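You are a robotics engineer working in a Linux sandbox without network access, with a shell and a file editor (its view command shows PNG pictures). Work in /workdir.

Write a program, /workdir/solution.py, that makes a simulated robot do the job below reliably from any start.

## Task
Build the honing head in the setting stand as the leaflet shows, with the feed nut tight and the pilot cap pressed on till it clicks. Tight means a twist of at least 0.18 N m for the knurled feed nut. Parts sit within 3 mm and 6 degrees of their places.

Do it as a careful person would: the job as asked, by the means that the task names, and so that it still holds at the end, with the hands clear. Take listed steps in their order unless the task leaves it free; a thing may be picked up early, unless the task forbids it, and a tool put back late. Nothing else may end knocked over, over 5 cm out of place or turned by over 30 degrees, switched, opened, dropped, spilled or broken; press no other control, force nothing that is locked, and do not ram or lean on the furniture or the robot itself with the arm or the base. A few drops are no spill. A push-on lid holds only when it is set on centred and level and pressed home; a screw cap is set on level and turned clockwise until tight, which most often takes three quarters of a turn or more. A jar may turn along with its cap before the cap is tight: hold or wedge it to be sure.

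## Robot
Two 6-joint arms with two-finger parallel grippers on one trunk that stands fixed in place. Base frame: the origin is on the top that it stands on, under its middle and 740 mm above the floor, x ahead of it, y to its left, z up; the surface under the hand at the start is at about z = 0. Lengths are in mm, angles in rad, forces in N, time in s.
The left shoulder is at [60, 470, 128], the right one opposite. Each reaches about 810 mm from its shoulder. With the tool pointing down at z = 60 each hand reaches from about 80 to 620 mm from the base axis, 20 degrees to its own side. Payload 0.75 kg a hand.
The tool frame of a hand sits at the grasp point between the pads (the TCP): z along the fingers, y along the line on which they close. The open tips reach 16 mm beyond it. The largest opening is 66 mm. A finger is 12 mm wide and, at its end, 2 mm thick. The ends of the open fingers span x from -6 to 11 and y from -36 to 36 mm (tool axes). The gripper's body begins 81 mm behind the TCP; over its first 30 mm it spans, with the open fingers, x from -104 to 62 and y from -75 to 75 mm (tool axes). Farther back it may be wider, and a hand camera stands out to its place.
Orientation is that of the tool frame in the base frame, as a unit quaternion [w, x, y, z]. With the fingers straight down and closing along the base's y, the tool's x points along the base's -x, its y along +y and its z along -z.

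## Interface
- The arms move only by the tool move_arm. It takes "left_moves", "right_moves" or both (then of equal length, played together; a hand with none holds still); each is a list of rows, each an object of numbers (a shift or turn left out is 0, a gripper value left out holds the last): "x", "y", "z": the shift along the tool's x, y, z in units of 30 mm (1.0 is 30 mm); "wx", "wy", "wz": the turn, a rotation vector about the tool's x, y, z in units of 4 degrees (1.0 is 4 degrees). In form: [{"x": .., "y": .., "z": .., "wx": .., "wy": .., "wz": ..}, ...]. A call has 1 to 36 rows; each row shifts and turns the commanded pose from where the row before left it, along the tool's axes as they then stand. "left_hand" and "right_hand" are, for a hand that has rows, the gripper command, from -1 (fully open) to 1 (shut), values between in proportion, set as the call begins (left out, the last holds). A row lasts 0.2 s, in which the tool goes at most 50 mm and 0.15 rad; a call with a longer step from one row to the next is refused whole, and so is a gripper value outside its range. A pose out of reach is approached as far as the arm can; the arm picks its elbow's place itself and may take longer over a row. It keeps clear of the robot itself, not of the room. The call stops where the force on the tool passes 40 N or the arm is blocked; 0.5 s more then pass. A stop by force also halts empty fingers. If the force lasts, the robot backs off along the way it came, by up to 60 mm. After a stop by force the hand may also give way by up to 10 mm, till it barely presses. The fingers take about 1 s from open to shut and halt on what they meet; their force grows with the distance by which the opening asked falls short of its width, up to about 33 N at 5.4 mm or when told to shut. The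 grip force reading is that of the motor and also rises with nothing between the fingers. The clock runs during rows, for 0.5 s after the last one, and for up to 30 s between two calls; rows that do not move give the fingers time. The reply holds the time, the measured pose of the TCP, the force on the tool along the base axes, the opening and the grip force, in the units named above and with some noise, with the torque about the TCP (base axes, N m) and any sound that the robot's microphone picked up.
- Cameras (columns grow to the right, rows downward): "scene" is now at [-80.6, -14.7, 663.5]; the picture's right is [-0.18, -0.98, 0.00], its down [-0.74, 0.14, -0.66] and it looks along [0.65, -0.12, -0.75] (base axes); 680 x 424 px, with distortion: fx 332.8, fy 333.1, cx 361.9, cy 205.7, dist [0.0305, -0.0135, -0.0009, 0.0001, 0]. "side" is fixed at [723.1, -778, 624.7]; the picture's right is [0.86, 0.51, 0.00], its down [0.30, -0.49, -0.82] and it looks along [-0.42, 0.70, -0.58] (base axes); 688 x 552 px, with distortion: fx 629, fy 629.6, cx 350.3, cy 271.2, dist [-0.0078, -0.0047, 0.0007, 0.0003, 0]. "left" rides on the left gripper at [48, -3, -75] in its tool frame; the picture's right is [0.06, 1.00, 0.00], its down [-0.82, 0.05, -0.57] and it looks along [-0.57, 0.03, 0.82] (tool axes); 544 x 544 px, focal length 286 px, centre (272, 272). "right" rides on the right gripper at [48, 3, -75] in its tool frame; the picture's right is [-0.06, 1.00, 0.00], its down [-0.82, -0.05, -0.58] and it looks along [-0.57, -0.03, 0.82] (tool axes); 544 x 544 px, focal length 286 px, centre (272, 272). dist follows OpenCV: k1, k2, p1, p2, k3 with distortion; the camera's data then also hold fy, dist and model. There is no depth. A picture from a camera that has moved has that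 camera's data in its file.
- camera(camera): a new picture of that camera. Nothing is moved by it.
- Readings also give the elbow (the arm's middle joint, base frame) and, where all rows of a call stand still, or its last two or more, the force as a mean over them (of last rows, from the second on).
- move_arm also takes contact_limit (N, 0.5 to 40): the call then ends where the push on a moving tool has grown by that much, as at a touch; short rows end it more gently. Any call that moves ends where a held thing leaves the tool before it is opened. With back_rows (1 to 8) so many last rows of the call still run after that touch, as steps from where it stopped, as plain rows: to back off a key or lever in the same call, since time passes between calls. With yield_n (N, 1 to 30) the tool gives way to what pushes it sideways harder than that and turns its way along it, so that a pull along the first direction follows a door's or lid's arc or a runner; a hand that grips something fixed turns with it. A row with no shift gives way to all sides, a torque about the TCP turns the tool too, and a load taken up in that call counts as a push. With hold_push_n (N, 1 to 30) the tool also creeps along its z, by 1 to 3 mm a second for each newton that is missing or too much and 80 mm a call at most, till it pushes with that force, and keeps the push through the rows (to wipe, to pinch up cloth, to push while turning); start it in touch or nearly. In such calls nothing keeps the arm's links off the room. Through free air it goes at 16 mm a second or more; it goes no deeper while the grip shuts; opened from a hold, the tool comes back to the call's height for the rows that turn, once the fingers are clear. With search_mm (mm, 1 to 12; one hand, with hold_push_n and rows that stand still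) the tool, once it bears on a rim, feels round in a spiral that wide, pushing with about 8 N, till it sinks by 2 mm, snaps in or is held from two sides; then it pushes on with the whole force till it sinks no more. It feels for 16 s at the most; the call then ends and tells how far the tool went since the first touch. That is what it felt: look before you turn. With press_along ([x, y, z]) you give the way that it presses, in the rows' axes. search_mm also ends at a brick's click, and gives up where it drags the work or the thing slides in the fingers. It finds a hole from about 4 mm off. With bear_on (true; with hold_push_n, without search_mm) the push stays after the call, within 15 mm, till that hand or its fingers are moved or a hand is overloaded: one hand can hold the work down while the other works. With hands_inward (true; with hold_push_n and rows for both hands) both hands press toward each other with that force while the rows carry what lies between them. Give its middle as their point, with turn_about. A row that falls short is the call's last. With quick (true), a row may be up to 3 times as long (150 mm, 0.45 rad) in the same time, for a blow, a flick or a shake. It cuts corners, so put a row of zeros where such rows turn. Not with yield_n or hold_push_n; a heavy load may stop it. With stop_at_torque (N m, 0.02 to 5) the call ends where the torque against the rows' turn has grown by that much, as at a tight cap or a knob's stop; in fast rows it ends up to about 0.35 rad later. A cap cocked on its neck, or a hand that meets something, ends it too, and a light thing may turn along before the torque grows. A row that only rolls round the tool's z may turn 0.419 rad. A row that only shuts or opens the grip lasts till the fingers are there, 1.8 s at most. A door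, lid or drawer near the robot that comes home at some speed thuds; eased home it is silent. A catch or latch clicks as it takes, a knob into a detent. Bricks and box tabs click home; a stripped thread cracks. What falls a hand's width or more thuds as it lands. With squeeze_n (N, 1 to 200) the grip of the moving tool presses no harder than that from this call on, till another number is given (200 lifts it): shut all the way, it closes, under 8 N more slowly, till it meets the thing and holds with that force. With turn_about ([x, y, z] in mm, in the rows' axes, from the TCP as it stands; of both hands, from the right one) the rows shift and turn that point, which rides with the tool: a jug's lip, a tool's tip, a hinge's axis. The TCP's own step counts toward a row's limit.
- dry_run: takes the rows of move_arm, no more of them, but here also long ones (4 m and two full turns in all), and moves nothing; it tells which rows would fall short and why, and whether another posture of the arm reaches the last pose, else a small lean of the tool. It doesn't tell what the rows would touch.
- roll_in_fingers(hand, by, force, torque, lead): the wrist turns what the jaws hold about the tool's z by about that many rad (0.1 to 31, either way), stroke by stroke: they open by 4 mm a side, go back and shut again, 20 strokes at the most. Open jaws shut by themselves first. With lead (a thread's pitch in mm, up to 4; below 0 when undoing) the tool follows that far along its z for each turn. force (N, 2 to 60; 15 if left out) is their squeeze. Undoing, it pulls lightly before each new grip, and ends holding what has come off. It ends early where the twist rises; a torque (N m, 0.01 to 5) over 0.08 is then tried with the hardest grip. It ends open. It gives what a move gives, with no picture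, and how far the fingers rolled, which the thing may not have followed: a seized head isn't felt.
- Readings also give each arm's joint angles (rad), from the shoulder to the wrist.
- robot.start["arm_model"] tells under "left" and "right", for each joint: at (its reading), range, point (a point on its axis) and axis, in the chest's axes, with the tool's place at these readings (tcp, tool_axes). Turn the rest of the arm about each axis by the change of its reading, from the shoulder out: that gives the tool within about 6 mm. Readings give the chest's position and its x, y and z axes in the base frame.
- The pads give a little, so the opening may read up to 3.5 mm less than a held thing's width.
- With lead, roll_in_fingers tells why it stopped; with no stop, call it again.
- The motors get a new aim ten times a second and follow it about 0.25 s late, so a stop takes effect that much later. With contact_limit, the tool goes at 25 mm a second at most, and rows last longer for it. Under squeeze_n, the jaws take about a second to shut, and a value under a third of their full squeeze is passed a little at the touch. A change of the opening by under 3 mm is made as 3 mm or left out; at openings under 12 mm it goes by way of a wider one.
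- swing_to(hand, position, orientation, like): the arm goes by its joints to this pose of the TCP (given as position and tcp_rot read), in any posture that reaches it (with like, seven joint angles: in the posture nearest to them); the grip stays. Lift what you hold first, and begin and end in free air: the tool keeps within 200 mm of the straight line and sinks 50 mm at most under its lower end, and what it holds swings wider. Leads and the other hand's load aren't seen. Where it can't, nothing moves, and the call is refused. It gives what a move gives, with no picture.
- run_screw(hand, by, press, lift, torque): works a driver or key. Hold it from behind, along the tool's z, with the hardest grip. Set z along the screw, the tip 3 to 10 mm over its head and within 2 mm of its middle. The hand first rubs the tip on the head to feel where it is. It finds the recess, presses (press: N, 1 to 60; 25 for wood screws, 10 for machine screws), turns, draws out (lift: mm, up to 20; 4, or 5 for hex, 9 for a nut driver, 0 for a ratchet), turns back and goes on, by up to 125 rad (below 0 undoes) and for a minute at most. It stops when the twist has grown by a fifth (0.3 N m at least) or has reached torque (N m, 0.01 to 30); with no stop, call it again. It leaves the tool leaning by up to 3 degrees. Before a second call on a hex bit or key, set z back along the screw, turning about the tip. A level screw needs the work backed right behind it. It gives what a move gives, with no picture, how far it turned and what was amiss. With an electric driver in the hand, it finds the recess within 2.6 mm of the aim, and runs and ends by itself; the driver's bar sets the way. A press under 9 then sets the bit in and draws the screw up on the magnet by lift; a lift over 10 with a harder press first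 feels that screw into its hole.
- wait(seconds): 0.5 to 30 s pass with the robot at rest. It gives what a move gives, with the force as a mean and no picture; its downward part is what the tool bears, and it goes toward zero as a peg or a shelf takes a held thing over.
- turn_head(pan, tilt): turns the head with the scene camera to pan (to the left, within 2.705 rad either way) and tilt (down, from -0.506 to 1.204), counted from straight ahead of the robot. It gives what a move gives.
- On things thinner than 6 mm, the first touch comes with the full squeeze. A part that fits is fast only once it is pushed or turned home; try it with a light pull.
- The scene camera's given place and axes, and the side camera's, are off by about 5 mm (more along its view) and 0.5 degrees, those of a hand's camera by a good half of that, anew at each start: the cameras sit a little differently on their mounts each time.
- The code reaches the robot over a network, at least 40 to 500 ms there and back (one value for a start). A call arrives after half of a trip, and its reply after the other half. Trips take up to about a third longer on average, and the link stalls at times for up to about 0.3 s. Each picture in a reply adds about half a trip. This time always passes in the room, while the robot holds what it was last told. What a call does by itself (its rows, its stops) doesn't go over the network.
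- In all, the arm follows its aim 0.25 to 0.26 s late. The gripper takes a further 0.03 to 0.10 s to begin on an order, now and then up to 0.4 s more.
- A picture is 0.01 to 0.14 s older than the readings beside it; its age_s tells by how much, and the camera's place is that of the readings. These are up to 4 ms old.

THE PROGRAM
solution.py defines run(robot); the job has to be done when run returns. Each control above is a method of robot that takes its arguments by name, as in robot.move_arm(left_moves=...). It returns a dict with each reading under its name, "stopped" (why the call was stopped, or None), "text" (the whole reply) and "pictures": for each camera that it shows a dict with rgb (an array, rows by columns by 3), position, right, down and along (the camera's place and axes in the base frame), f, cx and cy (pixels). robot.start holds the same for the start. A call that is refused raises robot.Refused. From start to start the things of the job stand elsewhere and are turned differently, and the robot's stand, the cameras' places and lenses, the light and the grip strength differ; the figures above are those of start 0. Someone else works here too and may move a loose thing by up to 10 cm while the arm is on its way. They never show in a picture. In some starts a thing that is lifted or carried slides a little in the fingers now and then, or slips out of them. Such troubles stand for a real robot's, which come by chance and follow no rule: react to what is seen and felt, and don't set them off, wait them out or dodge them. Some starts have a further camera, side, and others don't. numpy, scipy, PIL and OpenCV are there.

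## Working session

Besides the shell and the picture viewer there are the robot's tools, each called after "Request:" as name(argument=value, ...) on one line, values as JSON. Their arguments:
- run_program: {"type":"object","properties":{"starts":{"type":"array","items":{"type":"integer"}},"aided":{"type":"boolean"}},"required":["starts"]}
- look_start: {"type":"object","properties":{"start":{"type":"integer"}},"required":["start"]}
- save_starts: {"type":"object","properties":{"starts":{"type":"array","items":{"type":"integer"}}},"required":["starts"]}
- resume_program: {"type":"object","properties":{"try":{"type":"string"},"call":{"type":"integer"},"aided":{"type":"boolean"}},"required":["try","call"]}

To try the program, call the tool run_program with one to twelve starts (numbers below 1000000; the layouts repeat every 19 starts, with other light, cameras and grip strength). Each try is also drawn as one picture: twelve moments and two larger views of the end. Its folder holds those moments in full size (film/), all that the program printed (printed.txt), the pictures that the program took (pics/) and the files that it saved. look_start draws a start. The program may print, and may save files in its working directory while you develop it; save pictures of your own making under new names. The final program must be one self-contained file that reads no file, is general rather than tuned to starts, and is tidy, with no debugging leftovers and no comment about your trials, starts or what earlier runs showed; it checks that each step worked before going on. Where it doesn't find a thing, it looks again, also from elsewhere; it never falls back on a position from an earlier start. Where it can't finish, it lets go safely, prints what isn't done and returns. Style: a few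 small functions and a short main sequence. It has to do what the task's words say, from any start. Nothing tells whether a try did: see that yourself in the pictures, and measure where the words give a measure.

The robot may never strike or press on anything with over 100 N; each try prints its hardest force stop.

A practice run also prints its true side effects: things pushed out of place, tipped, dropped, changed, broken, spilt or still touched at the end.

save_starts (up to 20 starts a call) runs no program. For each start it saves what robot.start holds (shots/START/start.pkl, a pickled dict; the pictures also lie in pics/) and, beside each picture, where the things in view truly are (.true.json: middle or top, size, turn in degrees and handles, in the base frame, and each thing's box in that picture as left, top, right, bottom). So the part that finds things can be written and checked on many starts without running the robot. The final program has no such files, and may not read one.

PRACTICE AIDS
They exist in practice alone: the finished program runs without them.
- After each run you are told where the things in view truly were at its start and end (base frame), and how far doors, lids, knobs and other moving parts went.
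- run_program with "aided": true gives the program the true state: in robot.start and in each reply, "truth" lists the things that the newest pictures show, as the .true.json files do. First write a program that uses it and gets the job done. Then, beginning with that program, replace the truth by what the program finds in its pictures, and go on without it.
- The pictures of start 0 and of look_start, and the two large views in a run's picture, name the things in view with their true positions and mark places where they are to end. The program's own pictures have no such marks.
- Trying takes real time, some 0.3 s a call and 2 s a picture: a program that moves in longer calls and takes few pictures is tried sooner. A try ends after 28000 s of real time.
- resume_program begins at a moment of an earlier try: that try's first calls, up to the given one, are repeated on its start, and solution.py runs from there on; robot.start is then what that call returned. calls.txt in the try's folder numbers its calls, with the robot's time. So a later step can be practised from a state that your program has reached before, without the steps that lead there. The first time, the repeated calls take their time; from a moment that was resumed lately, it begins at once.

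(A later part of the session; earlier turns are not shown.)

```bash
cd /workdir; sed -n 1,520p solution.py
```

```text
"""Builds the honing head in the setting stand.

The hand cameras are calibrated on the fingers and the arms' joint offsets on the fixtures. Every part is then
found by fitting its edges in a picture, picked up, measured again in the fingers, set in place and checked.
Lengths are in mm and angles in rad; poses are 4 x 4 matrices in the base frame unless their name says otherwise.
"""
import copy
import functools
import itertools

import cv2
import numpy as np
from scipy.optimize import linear_sum_assignment
from scipy.spatial import ConvexHull, cKDTree
from scipy.spatial.transform import Rotation

cv2.setNumThreads(1)
DEG = np.pi / 180
RANDOM = np.random.default_rng(0)


class Failed(Exception):
    """A step did not work."""


# ---------------------------------------------------------------- poses

def frame(position=(0, 0, 0), turn=(0, 0, 0)):
    """The pose with this position and this rotation vector."""
    pose = np.eye(4)
    pose[:3, :3] = cv2.Rodrigues(np.array(turn, float))[0]
    pose[:3, 3] = position
    return pose


def shift(x=0, y=0, z=0):
    return frame((x, y, z))


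def spin(angle):
    return frame(turn=(0, 0, angle))


def pitch(angle):
    return frame(turn=(0, angle, 0))


def turns(step):
    return [spin(angle * DEG) for angle in range(0, 360, step)]


def twist(vector):
    return frame(vector[:3], vector[3:])


def untwist(pose):
    return np.concatenate([pose[:3, 3], cv2.Rodrigues(pose[:3, :3])[0].ravel()])


def inv(pose):
    result = np.eye(4)
    result[:3, :3] = pose[:3, :3].T
    result[:3, 3] = -pose[:3, 3] @ pose[:3, :3]
    return result


def apply(pose, points):
    return np.asarray(points, float) @ pose[:3, :3].T + pose[:3, 3]


def level(pose):
    """The pose, stood upright on the table."""
    return shift(*pose[:2, 3]) @ spin(np.arctan2(pose[1, 0], pose[0, 0]))


def norm(vectors):
    return np.linalg.norm(vectors, axis=-1)


def first(items):
    return items[0]


def spread(x, y, z, rx, ry, rz):
    """The covariance of a pose from its standard deviations in mm and degrees."""
    return np.diag(np.square([x, y, z, rx * DEG, ry * DEG, rz * DEG]))


def carry_over(cov, pose):
    """A pose covariance given in some frame, seen from the frame that has this pose in it."""
    back = inv(pose)
    turn = back[:3, :3]
    adjoint = np.block([[turn, np.cross(back[:3, 3], turn.T).T], [np.zeros((3, 3)), turn]])
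    return adjoint @ cov @ adjoint.T


def slopes_of(function, at):
    """How the pose function(at) moves, in its own frame, with each of its arguments."""
    back = inv(function(at))
    return np.array([untwist(back @ function(at + 1e-3 * step)) / 1e-3 for step in np.eye(len(at))]).T


# ---------------------------------------------------------------- shapes

class Shape:
    """What a camera sees of a thing (edges and round flanks) and the room it takes (convex solids)."""

    def __init__(self, spacing):
        self.spacing = spacing
        self.points, self.tangents = np.zeros((0, 3)), np.zeros((0, 3))
        self.flanks, self.hulls, self.planes = [], [], []

    def steps(self, length, least=1):
        count = max(least, round(length / self.spacing))
        return (np.arange(count) + 0.5) / count

    def add(self, points, tangents):
        self.points, self.tangents = np.vstack([self.points, points]), np.vstack([self.tangents, tangents])
        return self

    def line(self, a, b):
        a, b = np.array(a, float), np.array(b, float)
        length = norm(b - a)
        along = 0.5 + self.steps(length - 1)[:, None] * (length - 1)
        return self.add(a + along * (b - a) / length, np.tile((b - a) / length, (len(along), 1)))

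    def chain(self, corners, z):
        for a, b in zip(corners, corners[1:]):
            self.line((*a, z), (*b, z))
        return self

    def rectangle(self, x0, x1, y0, y1, z):
        return self.chain([(x0, y0), (x1, y0), (x1, y1), (x0, y1), (x0, y0)], z)

    def ring(self, radius, z, at=(0, 0), start=0, end=2 * np.pi):
        angles = start + self.steps(radius * (end - start), 6) * (end - start)
        cos, sin = np.cos(angles), np.sin(angles)
        return self.add(np.c_[cos, sin, 0 * cos] * radius + (*at, z), np.c_[-sin, cos, 0 * cos])

    def flank(self, a, b, radius_a, radius_b):
        a, b = np.array(a, float), np.array(b, float)
        length = norm(b - a)
        self.flanks.append((a, (b - a) / length, radius_a, (radius_b - radius_a) / length, self.steps(length) * length))
        return self

    def solid(self, corners):
        self.hulls.append(np.array(corners, float))
        self.planes.append(np.unique(ConvexHull(corners).equations.round(5), axis=0))
        return self

    def box(self, x0, x1, y0, y1, z0, z1, edges="top foot sides"):
        for name, z in (("top", z1), ("foot", z0)):
            if name in edges:
                self.rectangle(x0, x1, y0, y1, z)
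        if "sides" in edges:
            for x, y in itertools.product((x0, x1), (y0, y1)):
                self.line((x, y, z0), (x, y, z1))
        return self.solid(list(itertools.product((x0, x1), (y0, y1), (z0, z1))))

    def rod(self, r0, r1, z0, z1, edges="top foot sides", at=(0, 0)):
        for name, radius, z in (("top", r1, z1), ("foot", r0, z0)):
            if name in edges:
                self.ring(radius, z, at)
        if "sides" in edges:
            self.flank((*at, z0), (*at, z1), r0, r1)
        return self.solid([(at[0] + radius * np.cos(angle), at[1] + radius * np.sin(angle), z)
                           for radius, z in ((r0, z0), (r1, z1)) for angle in np.arange(20) * np.pi / 10])

    def corners(self):
        return np.vstack(self.hulls)

    def middle(self):
        return (self.corners.min(0) + self.corners.max(0)) / 2

    def balls(self):
        """Middles and radii of balls that hold the solids."""
        middles = np.array([(hull.min(0) + hull.max(0)) / 2 for hull in self.hulls])
        return middles, np.array([norm(hull - middle).max() for hull, middle in zip(self.hulls, middles)])

    def skins(self):
        """Points on the faces of each solid; the first solid bears the thing's colour."""
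        skins = []
        for faces in (hull[ConvexHull(hull).simplices] for hull in self.hulls):
            areas = norm(np.cross(faces[:, 1] - faces[:, 0], faces[:, 2] - faces[:, 0]))
            skins.append((RANDOM.dirichlet((1, 1, 1), (200, 1)) @ RANDOM.choice(faces, 200, p=areas / areas.sum()))[:, 0])
        return skins

    def outline(self, eye):
        """The edges and the flanks' outlines as seen from the eye, with their directions."""
        points, tangents = [self.points], [self.tangents]
        for foot, axis, radius, taper, along in self.flanks:
            height = (eye - foot) @ axis
            out = eye - foot - height * axis
            distance = max(norm(out), 1e-6)
            cos = np.clip((radius + taper * height) / distance, -1, 1)
            for side in (1, -1):
                normal = (cos * out + side * np.sqrt(1 - cos ** 2) * np.cross(axis, out)) / distance
                points.append(foot + normal * radius + along[:, None] * (axis + taper * normal))
                tangents.append(np.tile((axis + taper * normal) * (abs(cos) < 0.97), (len(along), 1)))
        return np.vstack(points), np.vstack(tangents)

    def hides(self, points, eye, grown):
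        """Which points the solids, grown by so much, hide from the eye."""
        hidden = np.zeros(len(points), bool)
        rays = eye - points
        for planes, middle, radius in zip(self.planes, *self.balls):
            near = np.flatnonzero(norm(np.cross(middle - points, rays)) < (radius + 2) * norm(rays))
            if len(near):
                rate = rays[near] @ planes[:, :3].T + 1e-9
                cut = -(points[near] @ planes[:, :3].T + planes[:, 3] - grown) / rate
                enters, leaves = np.where(rate < 0, cut, 0).max(1), np.where(rate > 0, cut, 1).min(1)
                hidden[near] |= np.maximum(enters, 0) < np.minimum(leaves, 1)
        return hidden

    def gap(self, points, radii, within):
        least = within
        for planes, middle, radius in zip(self.planes, *self.balls):
            near = norm(points - middle) < radius + radii + least
            if near.any():
                least = min(least, ((points[near] @ planes[:, :3].T + planes[:, 3]).max(1) - radii[near]).min())
        return least


def stand_shape():
    shape = Shape(2).box(-24, 24, -24, 24, 16, 42).rectangle(-9.8, 9.8, -9.8, 9.8, 42)
    corners = [(-47, -57), (47, -57), (47, 57), (-47, 57)]
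    for a, b in zip(corners, corners[1:] + corners[:1]):
        shape.flank((*a, 13), (*b, 13), 3, 3).flank((*a, 5), (*b, 5), 3, 3)
    rounding = np.array([way for way in itertools.product((-1, 0, 1), repeat=3) if any(way)])
    shape.solid(np.vstack([3 * rounding / norm(rounding)[:, None] + (*a, z) for a in corners for z in (5, 13)]))
    for bolt in itertools.product((-37, 37), (-47, 47)):
        shape.ring(6, 17.2, bolt).rod(4.5, 4.5, 16, 21.2, "", bolt)
    return shape


def bolted(shape, ear, start, end):
    """Adds the two ears by which a fixture is bolted down."""
    for side in (1, -1):
        shape.box(-ear, ear, side * start, side * end, 0, 3.5, "top")
    return shape


def rack_shape():
    shape = bolted(Shape(2.5).box(-20, 20, -100, 100, 0, 26), 11.8, 100, 122.6)
    for y in POCKETS:
        shape.rectangle(-7, 7, y - 7, y + 7, 26)
    return shape.ring(4.2, 6.7, (0, 112)).ring(4.2, 6.7, (0, -112))


def holder_shape():
    shape = Shape(2.5).box(-35, 35, -35, 35, 0, 6).box(-18, 18, -18, 18, 6, 32)
    return bolted(shape, 11.8, 35, 58)


def strip_shape():
    shape = bolted(Shape(2.5).box(-18, 18, -85, 85, 0, 6), 11.8, 85, 108)
    shape.rod(8, 8, 6, 18, "foot sides", (0, -60)).rod(3, 3, 18, 24, "", (0, -60))
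    return shape.rod(3.5, 3.5, 6, 18, "top sides").rod(3.5, 3.5, 6, 18, "top sides", (0, 60))


def leaflet_shape():
    shape = Shape(8).chain([(-96, -210), (-96, 210)], 2).chain([(53, -210), (53, 210)], 265)
    shape.line((-96, 210, 2), (53, 210, 265)).line((-96, -210, 2), (53, -210, 265))
    return shape.solid([(x, y, z) for y in (-210, 210) for x, z in ((-96, 0), (-96, 2), (53, 265), (97, 0))])


def robot_shape():
    """The camera post and the feet of both arms, with the room that the robot keeps round them."""
    shape = Shape(10).rod(52, 52, 0, 70, "").box(-34, 34, -34, 34, 70, 110, "")
    shape.solid([(x + lean, y, z) for x in (-28, 28) for y in (-26, 26) for lean, z in ((0, 105), (-120, 500))])
    for y in (470, -470):
        shape.rod(107, 107, 0, 85, "", (60, y)).rod(76, 76, 85, 170, "", (60, y)).box(-150, 0, y - 60, y + 60, 0, 75, "")
    return shape


def body_shape():
    shape = Shape(1.5).rod(21, 21, 26, 86, "foot sides").box(-8, 8, -8, 8, 0, 26, "foot sides").ring(9.65, 86)
    slot = np.array([(20.6, -3.83), (15.25, -3.83), (15.25, -6.3), (11.6, -6.3)])
    for quarter in np.arange(4) * np.pi / 2:
        corners = np.vstack([slot, slot[::-1] * (1, -1)]) @ spin(quarter)[:2, :2].T
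        shape.chain(corners, 86).chain(corners[[0, -1]], 32.5)
        shape.ring(20.2, 86, start=quarter + 0.19, end=quarter + np.pi / 2 - 0.19)
        for corner in corners[[0, -1]]:
            shape.line((*corner, 32.5), (*corner, 86))
    return shape.rod(3.8, 3.8, 86, 121.5, "sides").rod(3.9, 3.9, 121.5, 136.5).rod(3, 3, 136.5, 156, "top sides")


def stone_shape():
    """A stone with its abrasive towards +x; both its ends are alike."""
    shape = Shape(1).box(0.4, 5.65, -3.5, 3.5, 11.3, 50.7)
    shape.box(-5.8, -2.85, -5.9, 5.9, 0, 62, "sides").box(-5.8, 0.14, -3.4, 3.4, 0, 62, "")
    half = [(0.14, 3.4), (-2.85, 3.4), (-2.85, 5.9), (-5.8, 5.9)]
    end = half + [(x, -y) for x, y in half[::-1]] + half[:1]
    return shape.chain(end, 0).chain(end, 62)


def ring_shape(radius, height, rim, bore):
    """A ring whose rounded upper rim and bore each show at a (radius, height)."""
    shape = Shape(1).rod(radius, rim[0], 0.5, rim[1]).rod(bore[0] - 1, bore[0] - 1, 0, height, "")
    return shape.ring(*bore).ring(bore[0], height - bore[1])


def cup_shape():
    """A lid on a skirt, open below."""
    shape = Shape(1).rod(22.5, 22.5, 14, 14.8, "top").rod(8.7, 8.7, 14, 16, "").flank((0, 0, 0.8), (0, 0, 14.8), 22.5, 22.5)
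    wall = [(19.9, -8.2, 0), (19.9, 8.2, 0)] + [apply(spin(angle * DEG), (22.5, 0, 0.8)) for angle in (-22.5, -7.5, 7.5, 22.5)]
    for turn in turns(45):
        shape.solid(apply(turn, wall + [(x, y, 14.8) for x, y, _ in wall]))
    return shape.ring(9.7, 16).ring(8.8, 13.5).ring(22.5, 0.8).ring(19.7, 2)


def cone_shape():
    shape = Shape(1).rod(8.4, 8.4, 18, 49.2, "top sides").rod(6.3, 8.3, 0, 18, "foot sides").rod(7.6, 7.6, 49, 50, "")
    return shape.ring(4.9, 50).ring(4.9, 0)


def cap_shape():
    return Shape(1).rod(9, 9, 0, 13.7).rod(9, 5, 13.7, 18, "top sides")


def finger_corners(opening, side):
    """The corners of one finger in the tool frame: four each at its tip, its knee and its root."""
    sections = ((-0.95, 9.04, 0, 1.3, 16), (-15.36, 16.91, 3.97, 19.5, -24), (-27, 27, 4, 22, -62))
    return np.array([(x, side * (opening / 2 + y), z) for x0, x1, y0, y1, z in sections
                     for x, y in ((x0, y0), (x1, y0), (x1, y1), (x0, y1))])


def fingers_shape(opening):
    shape = Shape(1)
    for side in (1, -1):
        corners = finger_corners(opening, side)
        for a, b in ((0, 1), (0, 4), (2, 6), (1, 2)):
            shape.line(corners[a], corners[b])
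        shape.solid(corners[:8]).solid(corners[4:])
    return shape


def grid(xs, ys, zs):
    return np.array(list(itertools.product(xs, ys, zs)), float)


@functools.lru_cache(maxsize=32)
def hand_balls(opening):
    """Middles and radii of balls that cover the hand, in the tool frame."""
    fingers = []
    for side in (1, -1):
        tip, knee, root = finger_corners(opening, side).reshape(3, 4, 3)
        for a, b, count in ((tip, knee, 11), (knee, root, 6)):
            for share in np.linspace(0, 1, count):
                section = a + share * (b - a)
                fingers += [section + part * (np.roll(section, 1, 0) - section) for part in (0, 1 / 3, 2 / 3)]
    groups = ((np.vstack(fingers), 0),
              (grid((-22, 0, 22), np.linspace(-66, 66, 11), (-90, -104)), 13),
              (grid((38, 52), (-8, 8), (-80, -95)), 16),
              (grid(np.linspace(-90, -45, 4), (-14, 14), np.linspace(-97, -160, 5)), 20),
              (grid((0,), (0,), (-130, -155, -180, -205)), 48))
    return np.vstack([points for points, _ in groups]), np.concatenate([[radius] * len(points) for points, radius in groups])


POCKETS, POCKET_FLOOR, WALL = (-75, -25, 25, 75), 6, 445
SHAPES = {"table": Shape(1).box(-400, WALL - 25, -620, 620, -1, 0, ""),
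          "stand": stand_shape(), "rack": rack_shape(), "holder": holder_shape(), "strip": strip_shape(),
          "leaflet": leaflet_shape(), "robot": robot_shape(), "body": body_shape(), "stone": stone_shape(),
          "cone": cone_shape(), "cup": cup_shape(),
          "spring": ring_shape(8, 18, (7.9, 16.9), (5.5, 17.6)), "washer": ring_shape(12.8, 6, (13, 5.4), (4.5, 5.6)),
          "nut": ring_shape(15.9, 14, (15.5, 13.8), (5.3, 14)), "cap": cap_shape()}
FIXTURES = ("stand", "rack", "strip", "holder")
ROUND = ("cone", "cup", "spring", "washer", "nut", "cap")
SYMMETRY = {"body": 90, "stone": 360, **dict.fromkeys(FIXTURES, 180), **dict.fromkeys(ROUND, 15)}
LYING = {"stone": [(0, 5.8), (76, 4.9), (180, 5.65), (284, 4.9)],
         **{kind: [(roll, radius) for roll in range(0, 360, 15)]
            for kind, radius in (("body", 21), ("cone", 8.4), ("cup", 22.5), ("spring", 8), ("nut", 16), ("cap", 9))}}
LEANS = {"cup": (15, 35, 155), "washer": (15, 35), "nut": (15, 35)}
TWO_ENDED = ("stone", "spring", "nut")


def resting(kind, yaw=0, tilt=0, roll=0, height=None):
    """The pose of a thing that is turned like this (in degrees), with its middle so high over the origin."""
    middle = SHAPES[kind].middle
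    turn = spin(yaw * DEG) @ pitch(-tilt * DEG) @ spin(roll * DEG)
    return shift(z=middle[2] if height is None else height) @ turn @ shift(*-middle)


def upright_poses(kind):
    """Poses in which a thing stands on its foot; the cup may also stand on its lid."""
    poses = [resting(kind, yaw) for yaw in range(-180, 180, 15) if -SYMMETRY[kind] <= 2 * yaw < SYMMETRY[kind]]
    return poses + [resting(kind, 0, 180)] * (kind == "cup")


def lying_poses(kind):
    return [resting(kind, yaw, 90, roll, height) for roll, height in LYING.get(kind, ()) if roll < SYMMETRY[kind]
            for yaw in range(0, 360, 15)]


def leaning_poses(kind):
    """Poses in which one edge of a thing lies on something higher than what bears the other."""
    rolls = range(0, SYMMETRY[kind], 30 if kind == "body" else 90)
    poses = [resting(kind, yaw, tilt, roll, 0) for tilt in LEANS.get(kind, (25, 50, 72, 108))
             for roll in rolls for yaw in range(0, 360, 20)]
    return [shift(z=-apply(pose, SHAPES[kind].corners)[:, 2].min()) @ pose for pose in poses]


class Thing:
    """A shape at a pose; `base` is the fixture that it is seated on, `exact` tells that a hand's camera has measured it."""

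    def __init__(self, kind, pose, shape=None):
        self.kind, self.pose, self.shape = kind, pose, shape or SHAPES[kind]
        self.base, self.exact = None, False

    def at(self, pose):
        return Thing(self.kind, pose, self.shape)

    @property
    def middle(self):
        return apply(self.pose, self.shape.middle)

    def gap(self, points, radii=0, within=30):
        """The least distance of the balls round these points from the thing, counted up to `within`."""
        return self.shape.gap(apply(inv(self.pose), points), np.broadcast_to(radii, len(points)), within)

    def in_sight(self, points, eye, others):
        """Which of these points of the thing neither it nor the others hide from the eye."""
        keep = np.arange(len(points))
        for other in [self, *others]:
            back, grown = inv(other.pose), -0.12 if other is self else 0.7
            keep = keep[~other.shape.hides(apply(back @ self.pose, points[keep]), apply(back, eye), grown)]
        return keep


# ---------------------------------------------------------------- fitting shapes to pictures

class Fit:
    """A pose found in a picture, its information matrix and how well the edges agreed (0 to 1)."""

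    def __init__(self, pose, info, score, count):
        self.pose, self.info, self.score, self.count = pose, info, score, count


class View:
    """A picture without distortion and the pose of its camera."""

    def __init__(self, picture):
        u, _, vt = np.linalg.svd(np.c_[picture["right"], picture["down"], picture["along"]])
        self.pose = frame(picture["position"])
        self.pose[:3, :3] = u @ vt
        self.doubt = spread(4, 4, 6, 0.5, 0.5, 0.5)
        self.focal, self.centre = picture["f"], np.array([picture["cx"], picture["cy"]]) - 0.5
        self.image, self.size = np.asarray(picture["rgb"], np.float32), np.array(np.shape(picture["rgb"])[1::-1])
        if picture.get("dist") is not None:
            lens, ideal = (np.array([[self.focal, 0, self.centre[0]], [0, fy, self.centre[1]], [0, 0, 1]])
                           for fy in (picture.get("fy", self.focal), self.focal))
            maps = cv2.initUndistortRectifyMap(lens, np.asarray(picture["dist"], float), None, ideal, self.size, cv2.CV_32FC1)
            self.image = cv2.remap(self.image, *maps, cv2.INTER_LINEAR, borderMode=cv2.BORDER_REPLICATE)
        smooth = cv2.GaussianBlur(self.image, (0, 0), 0.6)
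        self.dx, self.dy = cv2.Scharr(smooth, -1, 1, 0) / 32, cv2.Scharr(smooth, -1, 0, 1) / 32
        self.blockers, self.sighted = [], False

    def project(self, points, pose=np.eye(4)):
        seen = apply(inv(self.pose) @ pose, points)
        return seen[..., :2] / np.maximum(seen[..., 2:], 1e-3) * self.focal + self.centre

    def point_at(self, pixel, height):
        """The point at this height that is seen at the pixel."""
        ray = self.pose[:3, :3] @ np.r_[(pixel - self.centre) / self.focal, 1]
        return self.pose[:3, 3] + ray * (height - self.pose[2, 3]) / min(ray[2], -1e-3)

    def silhouette(self, things, corner=(0, 0), size=None):
        """The pixels that these things cover, in a window of the picture."""
        mask = np.zeros((self.size if size is None else size)[::-1], np.uint8)
        for thing in things:
            for hull in thing.shape.hulls:
                seen = apply(inv(self.pose) @ thing.pose, hull)
                front, behind = seen[seen[:, 2] > 15, None], seen[seen[:, 2] <= 15]
                cuts = front + (behind - front) * (front[..., 2:] - 15) / (front[..., 2:] - behind[:, 2:])
                if len(front):
                    pixels = self.project(np.vstack([front[:, 0], cuts.reshape(-1, 3)]), self.pose) - corner
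                    cv2.fillConvexPoly(mask, cv2.convexHull(np.round(8 * pixels).astype(np.int32)), 1, shift=3)
        return mask

    def balance(self, table, things):
        """Notes where the table shows, and each pixel's colour as compared with the bare table's."""
        self.on_table = self.silhouette([table])
        bare = self.on_table > self.silhouette(things + self.blockers)
        logs = np.log(cv2.GaussianBlur(np.maximum(self.image, 0), (0, 0), 0.6) + 4)
        samples = logs[bare if bare.sum() > 200 else ~bare][::15]
        self.tones = logs - np.median(samples[samples[:, 1] >= np.percentile(samples[:, 1], 90) - 0.5], 0)

    def shows(self, point, margin=20):
        pixel = self.project(point)
        return (pixel > margin).all() and (pixel < self.size - margin).all()

    def scale_at(self, point):
        """Pixels to the mm at this point."""
        return self.focal / norm(point - self.pose[:3, 3])

    def slopes(self, points, pose, normals):
        """How far the points' pixels move along the normals with each step of the pose."""
        local = inv(self.pose) @ pose
        seen = apply(local, points)
        inward = -(normals * seen[:, :2]).sum(1) / seen[:, 2]
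        moves = (np.c_[normals, inward] * self.focal / seen[:, 2:]) @ local[:3, :3]
        return np.hstack([moves, np.cross(points, moves)])

    def visible(self, thing, others):
        """The thing's edge points that can be seen and stand apart from each other, with their normals in the picture."""
        points, tangents = thing.shape.outline(apply(inv(thing.pose), self.pose[:3, 3]))
        pixels, depth = self.project(points, thing.pose), apply(inv(self.pose) @ thing.pose, points)[:, 2]
        runs = self.project(points + 0.1 * tangents, thing.pose) - pixels
        normals = runs[:, ::-1] * (1, -1) / np.maximum(norm(runs), 1e-9)[:, None]
        keep = np.flatnonzero((depth > 20) & (norm(runs) * depth > 0.025 * self.focal)
                              & (pixels > 4).all(1) & (pixels < self.size - 5).all(1))
        keep = keep[thing.in_sight(points[keep], self.pose[:3, 3], [*others, *self.blockers])]
        a, b = keep[cKDTree(pixels[keep]).query_pairs(3.0, output_type="ndarray").T]
        apart = np.abs(((pixels[a] - pixels[b]) * normals[a]).sum(1))
        crowded = (apart > 0.6) & (apart < 1.8) & (np.abs((normals[a] * normals[b]).sum(1)) > 0.9)
```

```bash
cd /workdir; sed -n 521,1000p solution.py
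```

```text
        keep = np.setdiff1d(keep, np.r_[a[crowded], b[crowded]])
        return points[keep], normals[keep]

    def match(self, pixels, normals, width):
        """For each pixel, how far along its normal the best edge within about `width` lies, and its weight."""
        reach = np.ceil(2.5 * width + 1)
        offsets, rise = np.arange(-reach, reach + 0.1, 0.5), 0
        for side in (-1, 0, 1):
            at = (pixels + side * normals[:, ::-1] * (1, -1))[:, None] + normals[:, None] * offsets[:, None]
            for image, part in ((self.dx, normals[:, :1, None]), (self.dy, normals[:, 1:, None])):
                rise = rise + cv2.remap(image, at.astype(np.float32), None, cv2.INTER_CUBIC) * part
        rise = np.sqrt((rise ** 2).mean(-1)) / 3
        middle = rise[:, 1:-1]
        peaks = (middle >= rise[:, :-2]) & (middle > rise[:, 2:]) & (middle > 1.5)
        merit = np.where(peaks, np.minimum(middle, 25) * np.exp(-0.5 * (offsets[1:-1] / width) ** 2), 0)
        rows, best = np.arange(len(pixels)), merit.argmax(1)
        a, b, c = (rise[rows, best + k] for k in range(3))
        misses = offsets[best + 1] + 0.25 * (a - c) / np.minimum(a - 2 * b + c, -1e-6)
        return misses, np.where(merit[rows, best] > 0, b / (b + 5), 0)

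    def edge_maps(self):
        """How clearly each pixel lies on an edge, for eight directions of its normal."""
        xx, xy, yy = ((a * b).sum(-1) for a, b in ((self.dx, self.dx), (self.dx, self.dy), (self.dy, self.dy)))
        across = [np.sqrt(np.abs(xx * float(np.cos(a) ** 2) + xy * float(np.sin(2 * a)) + yy * float(np.sin(a) ** 2)))
                  for a in np.arange(8) * np.pi / 8]
        clear = (np.maximum(across[k] - across[k - 4], 0) for k in range(8))
        return [cv2.copyMakeBorder(cv2.GaussianBlur(edge / (edge + 8), (0, 0), 1.2), *[MARGIN] * 4, cv2.BORDER_CONSTANT)
                for edge in clear]

    def votes(self, pixels, normals, reach):
        """How well these edge points fit for each shift of up to `reach` pixels."""
        bins = np.round(np.arctan2(normals[:, 1], normals[:, 0]) * 8 / np.pi).astype(int) % 8
        corners = np.clip(np.round(pixels).astype(int), 0, self.size - 1) + MARGIN - reach
        span = 2 * reach + 1
        return sum(self.edge_maps[k][y:y + span, x:x + span] for k, (x, y) in zip(bins, corners)) / len(bins)


MARGIN = 100


def refine(view, thing, expected, cov, others=(), widths=(3, 2, 1.5, 1, 1)):
    """Moves the thing onto the picture's edges, starting at its pose and drawn towards the expected one."""
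    pose, prior = thing.pose, np.linalg.inv(cov)
    for step, width in enumerate(widths):
        if step % 2 == 0:
            points, normals = view.visible(thing.at(pose), others)
            if len(points) < 12:
                return Fit(pose, 0 * prior, 0, 0)
        misses, strengths = view.match(view.project(points, pose), normals, width)
        slopes = view.slopes(points, pose, normals)
        weighted = slopes.T * strengths / (1 + (misses / (0.6 * width)) ** 2) / (3 * width ** 2)
        info = weighted @ slopes
        pose = pose @ twist(np.linalg.solve(info + prior, weighted @ misses + prior @ untwist(inv(pose) @ expected)))
    return Fit(pose, info, (strengths * np.exp(-0.5 * (misses / 0.7) ** 2)).mean(), len(points))


def agreement(view, thing, cov, others):
    """How well the thing's edges suit the picture (0 to 1), each counted by how much it tells about the pose."""
    points, normals = view.visible(thing, others)
    if len(points) < 12:
        return 0
    misses, strengths = view.match(view.project(points, thing.pose), normals, 1)
    slopes = view.slopes(points, thing.pose, normals)
    leverage = (slopes @ np.linalg.inv(slopes.T @ slopes / 30 + np.linalg.inv(cov)) * slopes).sum(1)
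    return np.average(strengths * np.exp(-0.5 * (misses / 0.7) ** 2), weights=leverage)


def doubt_in(view, pose):
    """How the doubt in the camera's place shows in the pose of something that it sees."""
    return carry_over(view.doubt, inv(view.pose) @ pose)


def surprise(pose, expected, cov):
    miss = untwist(inv(expected) @ pose)
    return miss @ np.linalg.solve(cov, miss)


def seeds(view, thing, expected, cov, others, samples):
    """Poses drawn round the thing's pose, each slid to where the picture's edges suit it best, with their merit."""
    points, normals = view.visible(thing, others)
    if len(points) < 12:
        return []
    points, normals = (array[::max(1, len(array) // 110)] for array in (points, normals))
    middle = points.mean(0)
    slopes = view.slopes(np.array([middle, middle]), thing.pose, np.eye(2))
    blur = slopes @ cov @ slopes.T + 4 * np.eye(2)
    slide = cov @ slopes.T @ np.linalg.inv(blur)
    reach = int(min(3.5 * np.sqrt(blur.diagonal().max()), MARGIN))
    shifts = np.dstack(np.meshgrid(*[np.arange(-reach, reach + 1)] * 2))
    from_expected = shifts + view.project(middle, thing.pose) - view.project(middle, expected)
    cost = 0.003 * (from_expected @ np.linalg.inv(blur) * from_expected).sum(-1)
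    found = []
    for index, draw in enumerate(RANDOM.multivariate_normal(np.zeros(6), cov, samples)):
        draw = (draw - slide @ slopes @ draw) * (index > 0)
        merit = view.votes(view.project(points, thing.pose @ twist(draw)), normals, reach) - cost
        best = np.unravel_index(merit.argmax(), merit.shape)
        found.append((merit[best], thing.pose @ twist(draw + slide @ shifts[best]), expected))
    return found


def locate(view, thing, cov, others=(), guesses=None, samples=10):
    """The best fit of a thing that is near its pose, or near one of the guesses, within this covariance."""
    found = [seed for guess in guesses or [thing.pose] for seed in seeds(view, thing.at(guess), guess, cov, others, samples)]
    best = Fit(thing.pose, np.zeros((6, 6)), 0, 0)
    for _, pose, expected in sorted(found, key=lambda seed: -seed[0])[:3]:
        closer = seeds(view, thing.at(pose), pose, cov / 6, others, samples) or [(0, pose)]
        fit = refine(view, thing.at(max(closer, key=lambda seed: seed[0])[1]), expected, cov, others, (4, 3, 2, 1.5, 1, 1, 1))
        fit.score -= 0.002 * surprise(fit.pose, expected, cov)
        best = max(best, fit, key=lambda each: each.score)
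    return best


# ---------------------------------------------------------------- arms

SIDES = {"left": 1, "right": -1}
LOWEST = np.array([-2.9, -1.75, 0.46, -2.4, 0.25, -2.97])
HIGHEST = np.array([2.9, 1.17, 2.95, 2.4, 2.12, 2.97])
UPWARD = np.array([0, -1, 0, 0, 1, 0])
STICKINESS = np.array([800, 200, 600, 30, 30, 10])
FULL_OPENING = 66


def joint_signs(side):
    return np.array([-SIDES[side], 1, 1, -SIDES[side], 1, -SIDES[side]])


def shoulder(side):
    return np.array([60, 470 * SIDES[side], 128])


def links(side, joints):
    """The poses of the elbow, the wrist and the tool."""
    a = joints * joint_signs(side)
    elbow = frame(shoulder(side), (0, 0, a[0])) @ pitch(a[1]) @ frame((59.55, 0, 300), (0, a[2], 0))
    wrist = elbow @ frame((0, 0, 300), (0, 0, a[3])) @ pitch(a[4])
    return elbow, wrist, wrist @ frame((0, 0, 199.7), (0, 0, a[5]))


def forward(side, joints):
    return links(side, joints)[2]


def backward(side, tool):
    """The joint angles that give this tool pose, or None if it is too far."""
    x, y, z = apply(tool, (0, 0, -199.7)) - shoulder(side)
    upper, kink = np.hypot(59.55, 300), np.arctan2(59.55, 300)
    cos = (x * x + y * y + z * z - upper ** 2 - 300 ** 2) / (600 * upper)
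    if abs(cos) >= 1:
        return None
    waist, bend = np.arctan2(y, x), np.arccos(cos)
    lean = np.arctan2(np.hypot(x, y), z) - np.arctan2(300 * np.sin(bend), upper + 300 * cos) - kink
    rest = inv(spin(waist) @ pitch(lean + bend + kink)) @ tool
    wrist = np.arctan2(rest[1, 2], rest[0, 2]), np.arccos(np.clip(rest[2, 2], -1, 1)), np.arctan2(rest[2, 1], -rest[2, 0])
    return np.array([waist, lean, bend + kink, *wrist]) * joint_signs(side)


def elbow_up(side, joints):
    """These joint angles or, if the elbow is stretched or bent the wrong way, good ones for nearly the same tool pose."""
    _, wrist, tool = links(side, joints)
    return joints if joints[2] > 0.4 else backward(side, shift(*(shoulder(side) - wrist[:3, 3]) / 100) @ tool)


def room_in(joints):
    """How far each joint is from its nearer limit."""
    return np.minimum(joints - LOWEST, HIGHEST - joints)


def lag(joints, heading):
    """How far the joints stay behind their command: they sag under the arm's weight and stick by friction."""
    forearm = np.sin(joints[1] + joints[2])
    reach = np.sin(joints[1] + 0.2) + forearm
    return 1e-3 * (np.array([0, -12 * reach, -9 * forearm, 0, 0, 0]) + np.array([5, 4 + 6 * abs(reach), 6, 2, 2, 3]) * heading)


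def between(start, end, step=25):
    """Poses along the straight way from start to end."""
    turn = untwist(inv(start) @ end)
    count = int(max(1, np.ceil(norm(turn[:3]) / step), np.ceil(norm(turn[3:]) / 0.1)))
    return [start @ twist(turn * (index + 1) / count) for index in range(count)]


class Arm:
    """One arm: its readings, its estimated joint offsets, its camera and what it holds."""

    def __init__(self, robot, side):
        self.robot, self.side = robot, side
        self.offsets = np.zeros(6)
        self.mount, self.hold, self.heard, self.mishaps = None, None, "", []
        self.read(robot.start)
        self.start_over()

    def read(self, reply):
        """Takes over a reply's readings; the finer position reading sharpens the rounded joint angles."""
        self.reply, self.opening = reply, reply[self.side + "_opening"]
        self.push, self.heard = reply[self.side + "_ft_force"][2], self.heard + str(reply.get("heard", ""))
        self.joints = np.delete(reply[self.side + "_joint angles"], 2)
        tool = forward(self.side, self.joints)
        slopes = tool[:3, :3] @ slopes_of(lambda joints: forward(self.side, joints), self.joints)[:3]
        miss = reply[self.side + "_position"] - tool[:3, 3]
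        self.joints = self.joints + slopes.T @ np.linalg.solve(slopes @ slopes.T + 1e4 * np.eye(3), miss)
        return reply

    @property
    def pose(self):
        """Where the tool truly is, as far as known."""
        return forward(self.side, self.joints + self.offsets)

    @property
    def target(self):
        """Where the tool was last sent."""
        return forward(self.side, self.goal + self.offsets)

    def joints_for(self, pose, margin=0.0):
        """The joint readings at which the tool truly has this pose, or None."""
        joints = backward(self.side, pose)
        if joints is not None and room_in(joints - self.offsets).min() > margin:
            return joints - self.offsets
        return None

    def call(self, control, **arguments):
        try:
            return self.read(control(**arguments))
        except self.robot.Refused as refusal:
            self.start_over()
            raise Failed(str(refusal)) from None

    def moves(self, rows):
        names, units = ("x", "y", "z", "wx", "wy", "wz"), np.repeat([30, 4 * DEG], 3)
        return {self.side + "_moves": [dict(zip(names, (row / units).tolist())) for row in rows]}

    def send(self, rows, **options):
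        return self.call(self.robot.move_arm, **self.moves(rows), **options)

    def strain(self, joints):
        """A cost for postures that are close to a joint's limit, far from the wrist's middle, or like one that went wrong."""
        return (4 * np.maximum(0.25 - room_in(joints), 0).sum() + 0.2 * abs(joints[3]) + 0.15 * abs(joints[5])
                + 2 * sum(np.abs(joints - mishap).max() < 0.25 for mishap in self.mishaps))

    def hindrance(self, pose, opening):
        """Asks the robot at what share of the places round the way to and from this pose it would meet its own body."""
        if abs(self.opening - opening) > 3:
            self.grip(opening)
        path = [pose @ shift(z=-back) for back in (45, 26, 13, 0)] + [shift(z=25) @ pose]
        before, *stages = (self.joints_for(each, -1) for each in path)
        ways = [(0, 0, 0)] + [apply(turn, (6, 0, 0)) for turn in turns(60)]
        poses = [forward(self.side, joints) for joints in np.linspace(self.aim, before, 9)]
        poses += [shift(*way) @ forward(self.side, joints + lag(joints, 0)) for joints in stages for way in ways]
        text = self.robot.dry_run(**self.moves([untwist(inv(a) @ b) for a, b in zip(poses, poses[1:])]))["text"]
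        short = text.split("(")[0].replace(",", " ").split()
        return np.reshape([str(row) in short for row in range(9, len(poses))], (len(stages), -1)).mean(1).max()

    def start_over(self):
        """After a stop the robot's command is about where the arm is."""
        self.goal, self.aim, self.heading, self.trim = self.joints, self.joints, np.zeros(6), np.zeros(6)
        self.adrift = True

    def follow(self, waypoints):
        """Goes through these joint readings, leading each joint by its lag."""
        rows = []
        for joints in waypoints:
            self.heading = np.clip(self.heading + (joints - self.goal) / 0.001, -1, 1)
            self.trim = self.trim * np.exp(-np.abs(joints - self.goal).max() / 1.5)
            aim = joints + self.trim + lag(joints, self.heading)
            rows += self.rows_between(self.aim, aim)
            self.goal, self.aim = joints, aim
        for start in range(0, len(rows), 36):
            if self.send(rows[start:start + 36])["stopped"]:
                self.start_over()
                self.mishaps += [self.joints] * ("left the tool" not in self.reply["stopped"])
                raise Failed(self.reply["stopped"])
            if "out of reach" in self.reply["text"] or start + 36 >= len(rows) and np.abs(self.joints - self.goal).max() > 0.3:
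                self.mishaps.append(self.joints)
                self.swing(elbow_up(self.side, self.joints))
                raise Failed("the %s arm did not get where it was sent" % self.side)

    def miss(self, point):
        """How far this point of the tool lies from where it was sent."""
        return apply(self.pose, point) - apply(self.target, point)

    def learn(self, point, rise):
        """Trims the next moves by the present miss, upward by `rise` at most, mostly with the joints that stick least."""
        slopes = slopes_of(lambda joints: forward(self.side, joints) @ shift(*point), self.joints)
        slopes = np.vstack([self.pose[:3, :3] @ slopes[:3], 70 * slopes[3:]])
        wanted = slopes @ (self.goal - self.joints)
        wanted[2] = min(wanted[2], rise)
        self.trim = self.trim + 0.7 * np.linalg.solve(slopes.T @ slopes + np.diag(STICKINESS ** 2), slopes.T @ wanted)

    def rows_between(self, start, end):
        """Rows that are short enough for the robot, and for the shoulder, which lifts a stretched or laden arm slowly."""
        step = untwist(inv(forward(self.side, start)) @ forward(self.side, end))
        lift = (start[1] - end[1]) * max(np.sin(start[1]), 0) * (3 if self.hold and self.hold.part.kind == "body" else 1)
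        if norm(step[:3]) < 49 and norm(step[3:]) < 0.148 and lift < 0.05:
            return [step]
        middle = (start + end) / 2
        return self.rows_between(start, middle) + self.rows_between(middle, end)

    def joint_steps(self, start, end):
        """Even steps from one posture to another, each short enough for one row."""
        poses = [forward(self.side, joints) for joints in np.linspace(start, end, 7)]
        moves = np.array([untwist(inv(a) @ b) for a, b in zip(poses, poses[1:])])
        count = int(np.ceil(6 * max(norm(moves[:, :3]).max() / 38, norm(moves[:, 3:]).max() / 0.125)))
        return np.linspace(start, end, count + 1)[1:]

    def line(self, pose, step=25):
        """Moves the tool straight to this pose, `step` mm in each row."""
        waypoints = [self.joints_for(each, -0.06) for each in between(self.target, pose, step)]
        if any(joints is None for joints in waypoints):
            raise Failed("the %s arm cannot reach there" % self.side)
        self.follow(waypoints)

    def glide(self, pose, point, step=10, tolerance=np.inf):
        """Moves straight to the pose, trimmed by the last miss, and again while the point misses and bears on nothing."""
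        for _ in range(6):
            self.learn(point, abs(pose[2, 3] - self.target[2, 3]))
            self.line(pose, step)
            if norm(self.miss(point) * (1, 1, 0.4 * (self.miss(point)[2] > 0))) < tolerance or self.push > 11:
                break

    def swing(self, joints):
        """Goes to these joint readings from any posture, on a way of the robot's own choice."""
        aim = joints + lag(joints, 0)
        tool = forward(self.side, aim)
        self.call(self.robot.swing_to, hand=self.side, position=tool[:3, 3].tolist(), like=np.insert(aim, 2, 0).tolist(),
                  orientation=np.roll(Rotation.from_matrix(tool[:3, :3]).as_quat(), 1).tolist())
        self.start_over()
        if not self.reply["stopped"]:
            self.goal, self.aim, self.adrift = joints, aim, False

    def roll(self, angle, step=0.4, **options):
        """Turns the last joint alone, clockwise seen from the wrist. Tells whether it was stopped."""
        count, last = int(np.ceil(abs(angle) / step)), np.eye(6)[5]
        self.goal, self.aim = (joints + last * angle * joint_signs(self.side) for joints in (self.goal, self.aim))
        if self.send([last * angle / count] * count, **options)["stopped"]:
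            self.start_over()
        return bool(self.reply["stopped"])

    def grip(self, opening):
        """Sets the fingers' opening; 0 shuts them on what lies between."""
        command = float(np.clip(1 - 2 * opening / FULL_OPENING, -1, 1))
        if self.send([np.zeros(6)] * 2, **{self.side + "_hand": command})["stopped"]:
            self.start_over()

    def look(self):
        """A picture from the hand's camera, placed by the calibration."""
        picture = self.robot.camera(camera=self.side)["pictures"][self.side]
        view = View(picture)
        view.joints, view.tool = self.joints, self.pose
        if self.mount is None:
            self.mount = inv(view.tool) @ view.pose
        view.pose = view.tool @ self.mount
        view.blockers = [Thing("fingers", view.tool, fingers_shape(round(self.opening, 1)))]
        return view

    def calibrate_camera(self):
        """Finds the camera's true place on the hand from where it sees the fingers."""
        self.mount, self.offsets = None, np.zeros(6)
        view = self.look()
        fingers, view.blockers = view.blockers[0], []
        fit = locate(view, fingers, carry_over(spread(3, 3, 3, 0.3, 0.3, 0.3), inv(self.mount)), samples=20)
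        if fit.score < 0.3:
            raise Failed("the %s camera does not show the fingers" % self.side)
        self.mount = inv(fit.pose) @ view.pose


# ---------------------------------------------------------------- calibration

class Calibration:
    """A Kalman filter over both arms' joint offsets and camera mounts and the fixtures' places."""

    ARM_DOUBT = np.r_[np.array([0.6, 0.8, 0.8, 2.5, 2.5, 2.5]) * DEG, 0.5, 0.5, 0.8, np.array([0.25, 0.25, 0.25]) * DEG]
    FIXTURE_DOUBT = np.array([12, 12, 0.5, 0.1 * DEG, 0.1 * DEG, 2 * DEG])
    POSTURE_DOUBT = 0.04 * DEG
    PICTURE_DOUBT = spread(0.5, 0.5, 0.5, 0.15, 0.15, 0.15)

    def __init__(self, arms, fixtures):
        self.arms, self.fixtures = arms, fixtures
        self.mounts = [arm.mount for arm in arms]
        self.places = [fixture.pose for fixture in fixtures]
        self.cov = np.diag(np.square(np.r_[np.tile(self.ARM_DOUBT, len(arms)), np.tile(self.FIXTURE_DOUBT, len(fixtures))]))
        self.state = np.zeros(len(self.cov))

    def arm_part(self, arm):
        return 12 * self.arms.index(arm) + np.arange(12)

    def fixture_part(self, fixture):
        return 12 * len(self.arms) + 6 * self.fixtures.index(fixture) + np.arange(6)

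    def camera(self, arm, joints, values):
        return forward(arm.side, joints + values[:6]) @ self.mounts[self.arms.index(arm)] @ twist(values[6:12])

    def place(self, view, arm):
        """Gives the view its camera's best known pose and the doubt in it."""
        part = self.arm_part(arm)
        slopes = slopes_of(lambda values: self.camera(arm, view.joints, values), self.state[part])
        view.doubt = slopes @ self.cov[np.ix_(part, part)] @ slopes.T + self.PICTURE_DOUBT
        view.pose = self.camera(arm, view.joints, self.state[part])
        view.tool = view.blockers[0].pose = view.pose @ inv(arm.mount)

    def sight(self, arm, view, fixture, others, least_score=0.42):
        """Fits the fixture in the view and learns from it. Tells whether it was seen."""
        part = np.r_[self.arm_part(arm), self.fixture_part(fixture)]
        self.cov[part[:6], part[:6]] += self.POSTURE_DOUBT ** 2

        def seen(values):
            return inv(self.camera(arm, view.joints, values)) @ self.places[self.fixtures.index(fixture)] @ twist(values[12:])

        slopes = slopes_of(seen, self.state[part])
        noise = carry_over(self.PICTURE_DOUBT, seen(self.state[part]))
        expected = slopes @ self.cov[np.ix_(part, part)] @ slopes.T + noise
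        fit = locate(view, fixture, 3 * expected, others, samples=24)
        if fit.score < least_score or fit.count < 80:
            return False
        noise = noise + np.linalg.inv(fit.info + np.linalg.inv(100 * expected))
        odd = surprise(fit.pose, fixture.pose, expected + noise)
        if odd > 60:
            return False
        measured, state = inv(view.pose) @ fit.pose, self.state
        for _ in range(3):
            slopes = np.zeros((6, len(state)))
            slopes[:, part] = slopes_of(seen, state[part])
            gain = self.cov @ slopes.T @ np.linalg.inv(slopes @ self.cov @ slopes.T + noise * max(1, odd / 12))
            state = self.state + gain @ (untwist(inv(seen(state[part])) @ measured) + slopes @ (state - self.state))
        self.state, self.cov = state, self.cov - gain @ slopes @ self.cov
        self.cov = (self.cov + self.cov.T) / 2
        for each, mount in zip(self.arms, self.mounts):
            each.offsets, each.mount = state[self.arm_part(each)[:6]], mount @ twist(state[self.arm_part(each)[6:]])
        for each, place in zip(self.fixtures, self.places):
            each.pose = place @ twist(state[self.fixture_part(each)])
        self.place(view, arm)
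        return True


# ---------------------------------------------------------------- the work place

PARKED = np.array([0.15, -0.45, 1.7, 0, 1.75, 0.15])


def pointing(azimuth, tilt):
    """The tool's turn for fingers that point down and lean by `tilt` towards the azimuth."""
    return spin(azimuth) @ pitch(np.pi - tilt)


class Cell:
    """The arms, the things round them, and moves that keep clear of those things."""

    def __init__(self, robot):
        self.robot = robot
        self.arms = [Arm(robot, side) for side in SIDES]
        self.things = {"robot": Thing("robot", np.eye(4))}
        self.calibration, self.floor, self.retrying = None, 0, False

    @property
    def table(self):
        """The table round the stand, with a wall at its far edge."""
        return Thing("table", level(self.things["stand"].pose) if "stand" in self.things else shift(300))

    def whim(self):
        """A random cost that makes a further try differ from the one that failed."""
        return 1.5 * RANDOM.random() * self.retrying

    def others(self, *things):
        """Everything that stands somewhere, but these."""
        held = [arm.hold.part for arm in self.arms if arm.hold]
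        return [thing for thing in self.things.values() if thing not in things and thing not in held]

    def gap(self, arm, joints, opening, ignore=(), hold=None, within=30):
        """How far the arm at these joints, with what it holds, keeps from everything and from its shoulder's axis."""
        elbow, wrist, tool = links(arm.side, joints + arm.offsets)
        points, radii = hand_balls(round(opening))
        points = np.vstack([apply(tool, points), np.linspace(elbow[:3, 3], wrist[:3, 3], 8)])
        radii = np.r_[radii, [42] * 8]
        if hold:
            carried = apply(tool @ hold.pose, hold.part.shape.corners)
            points, radii = np.vstack([points, carried]), np.r_[radii, np.zeros(len(carried))]
        least = min(within, (points[:, 2] - radii).min() - self.floor, norm((wrist[:3, 3] - shoulder(arm.side))[:2]) - 50,
                    WALL - (apply(inv(self.table.pose), points)[:, 0] + radii).max())
        for thing in self.others(*ignore):
            least = thing.gap(points, radii, least)
        return least
```

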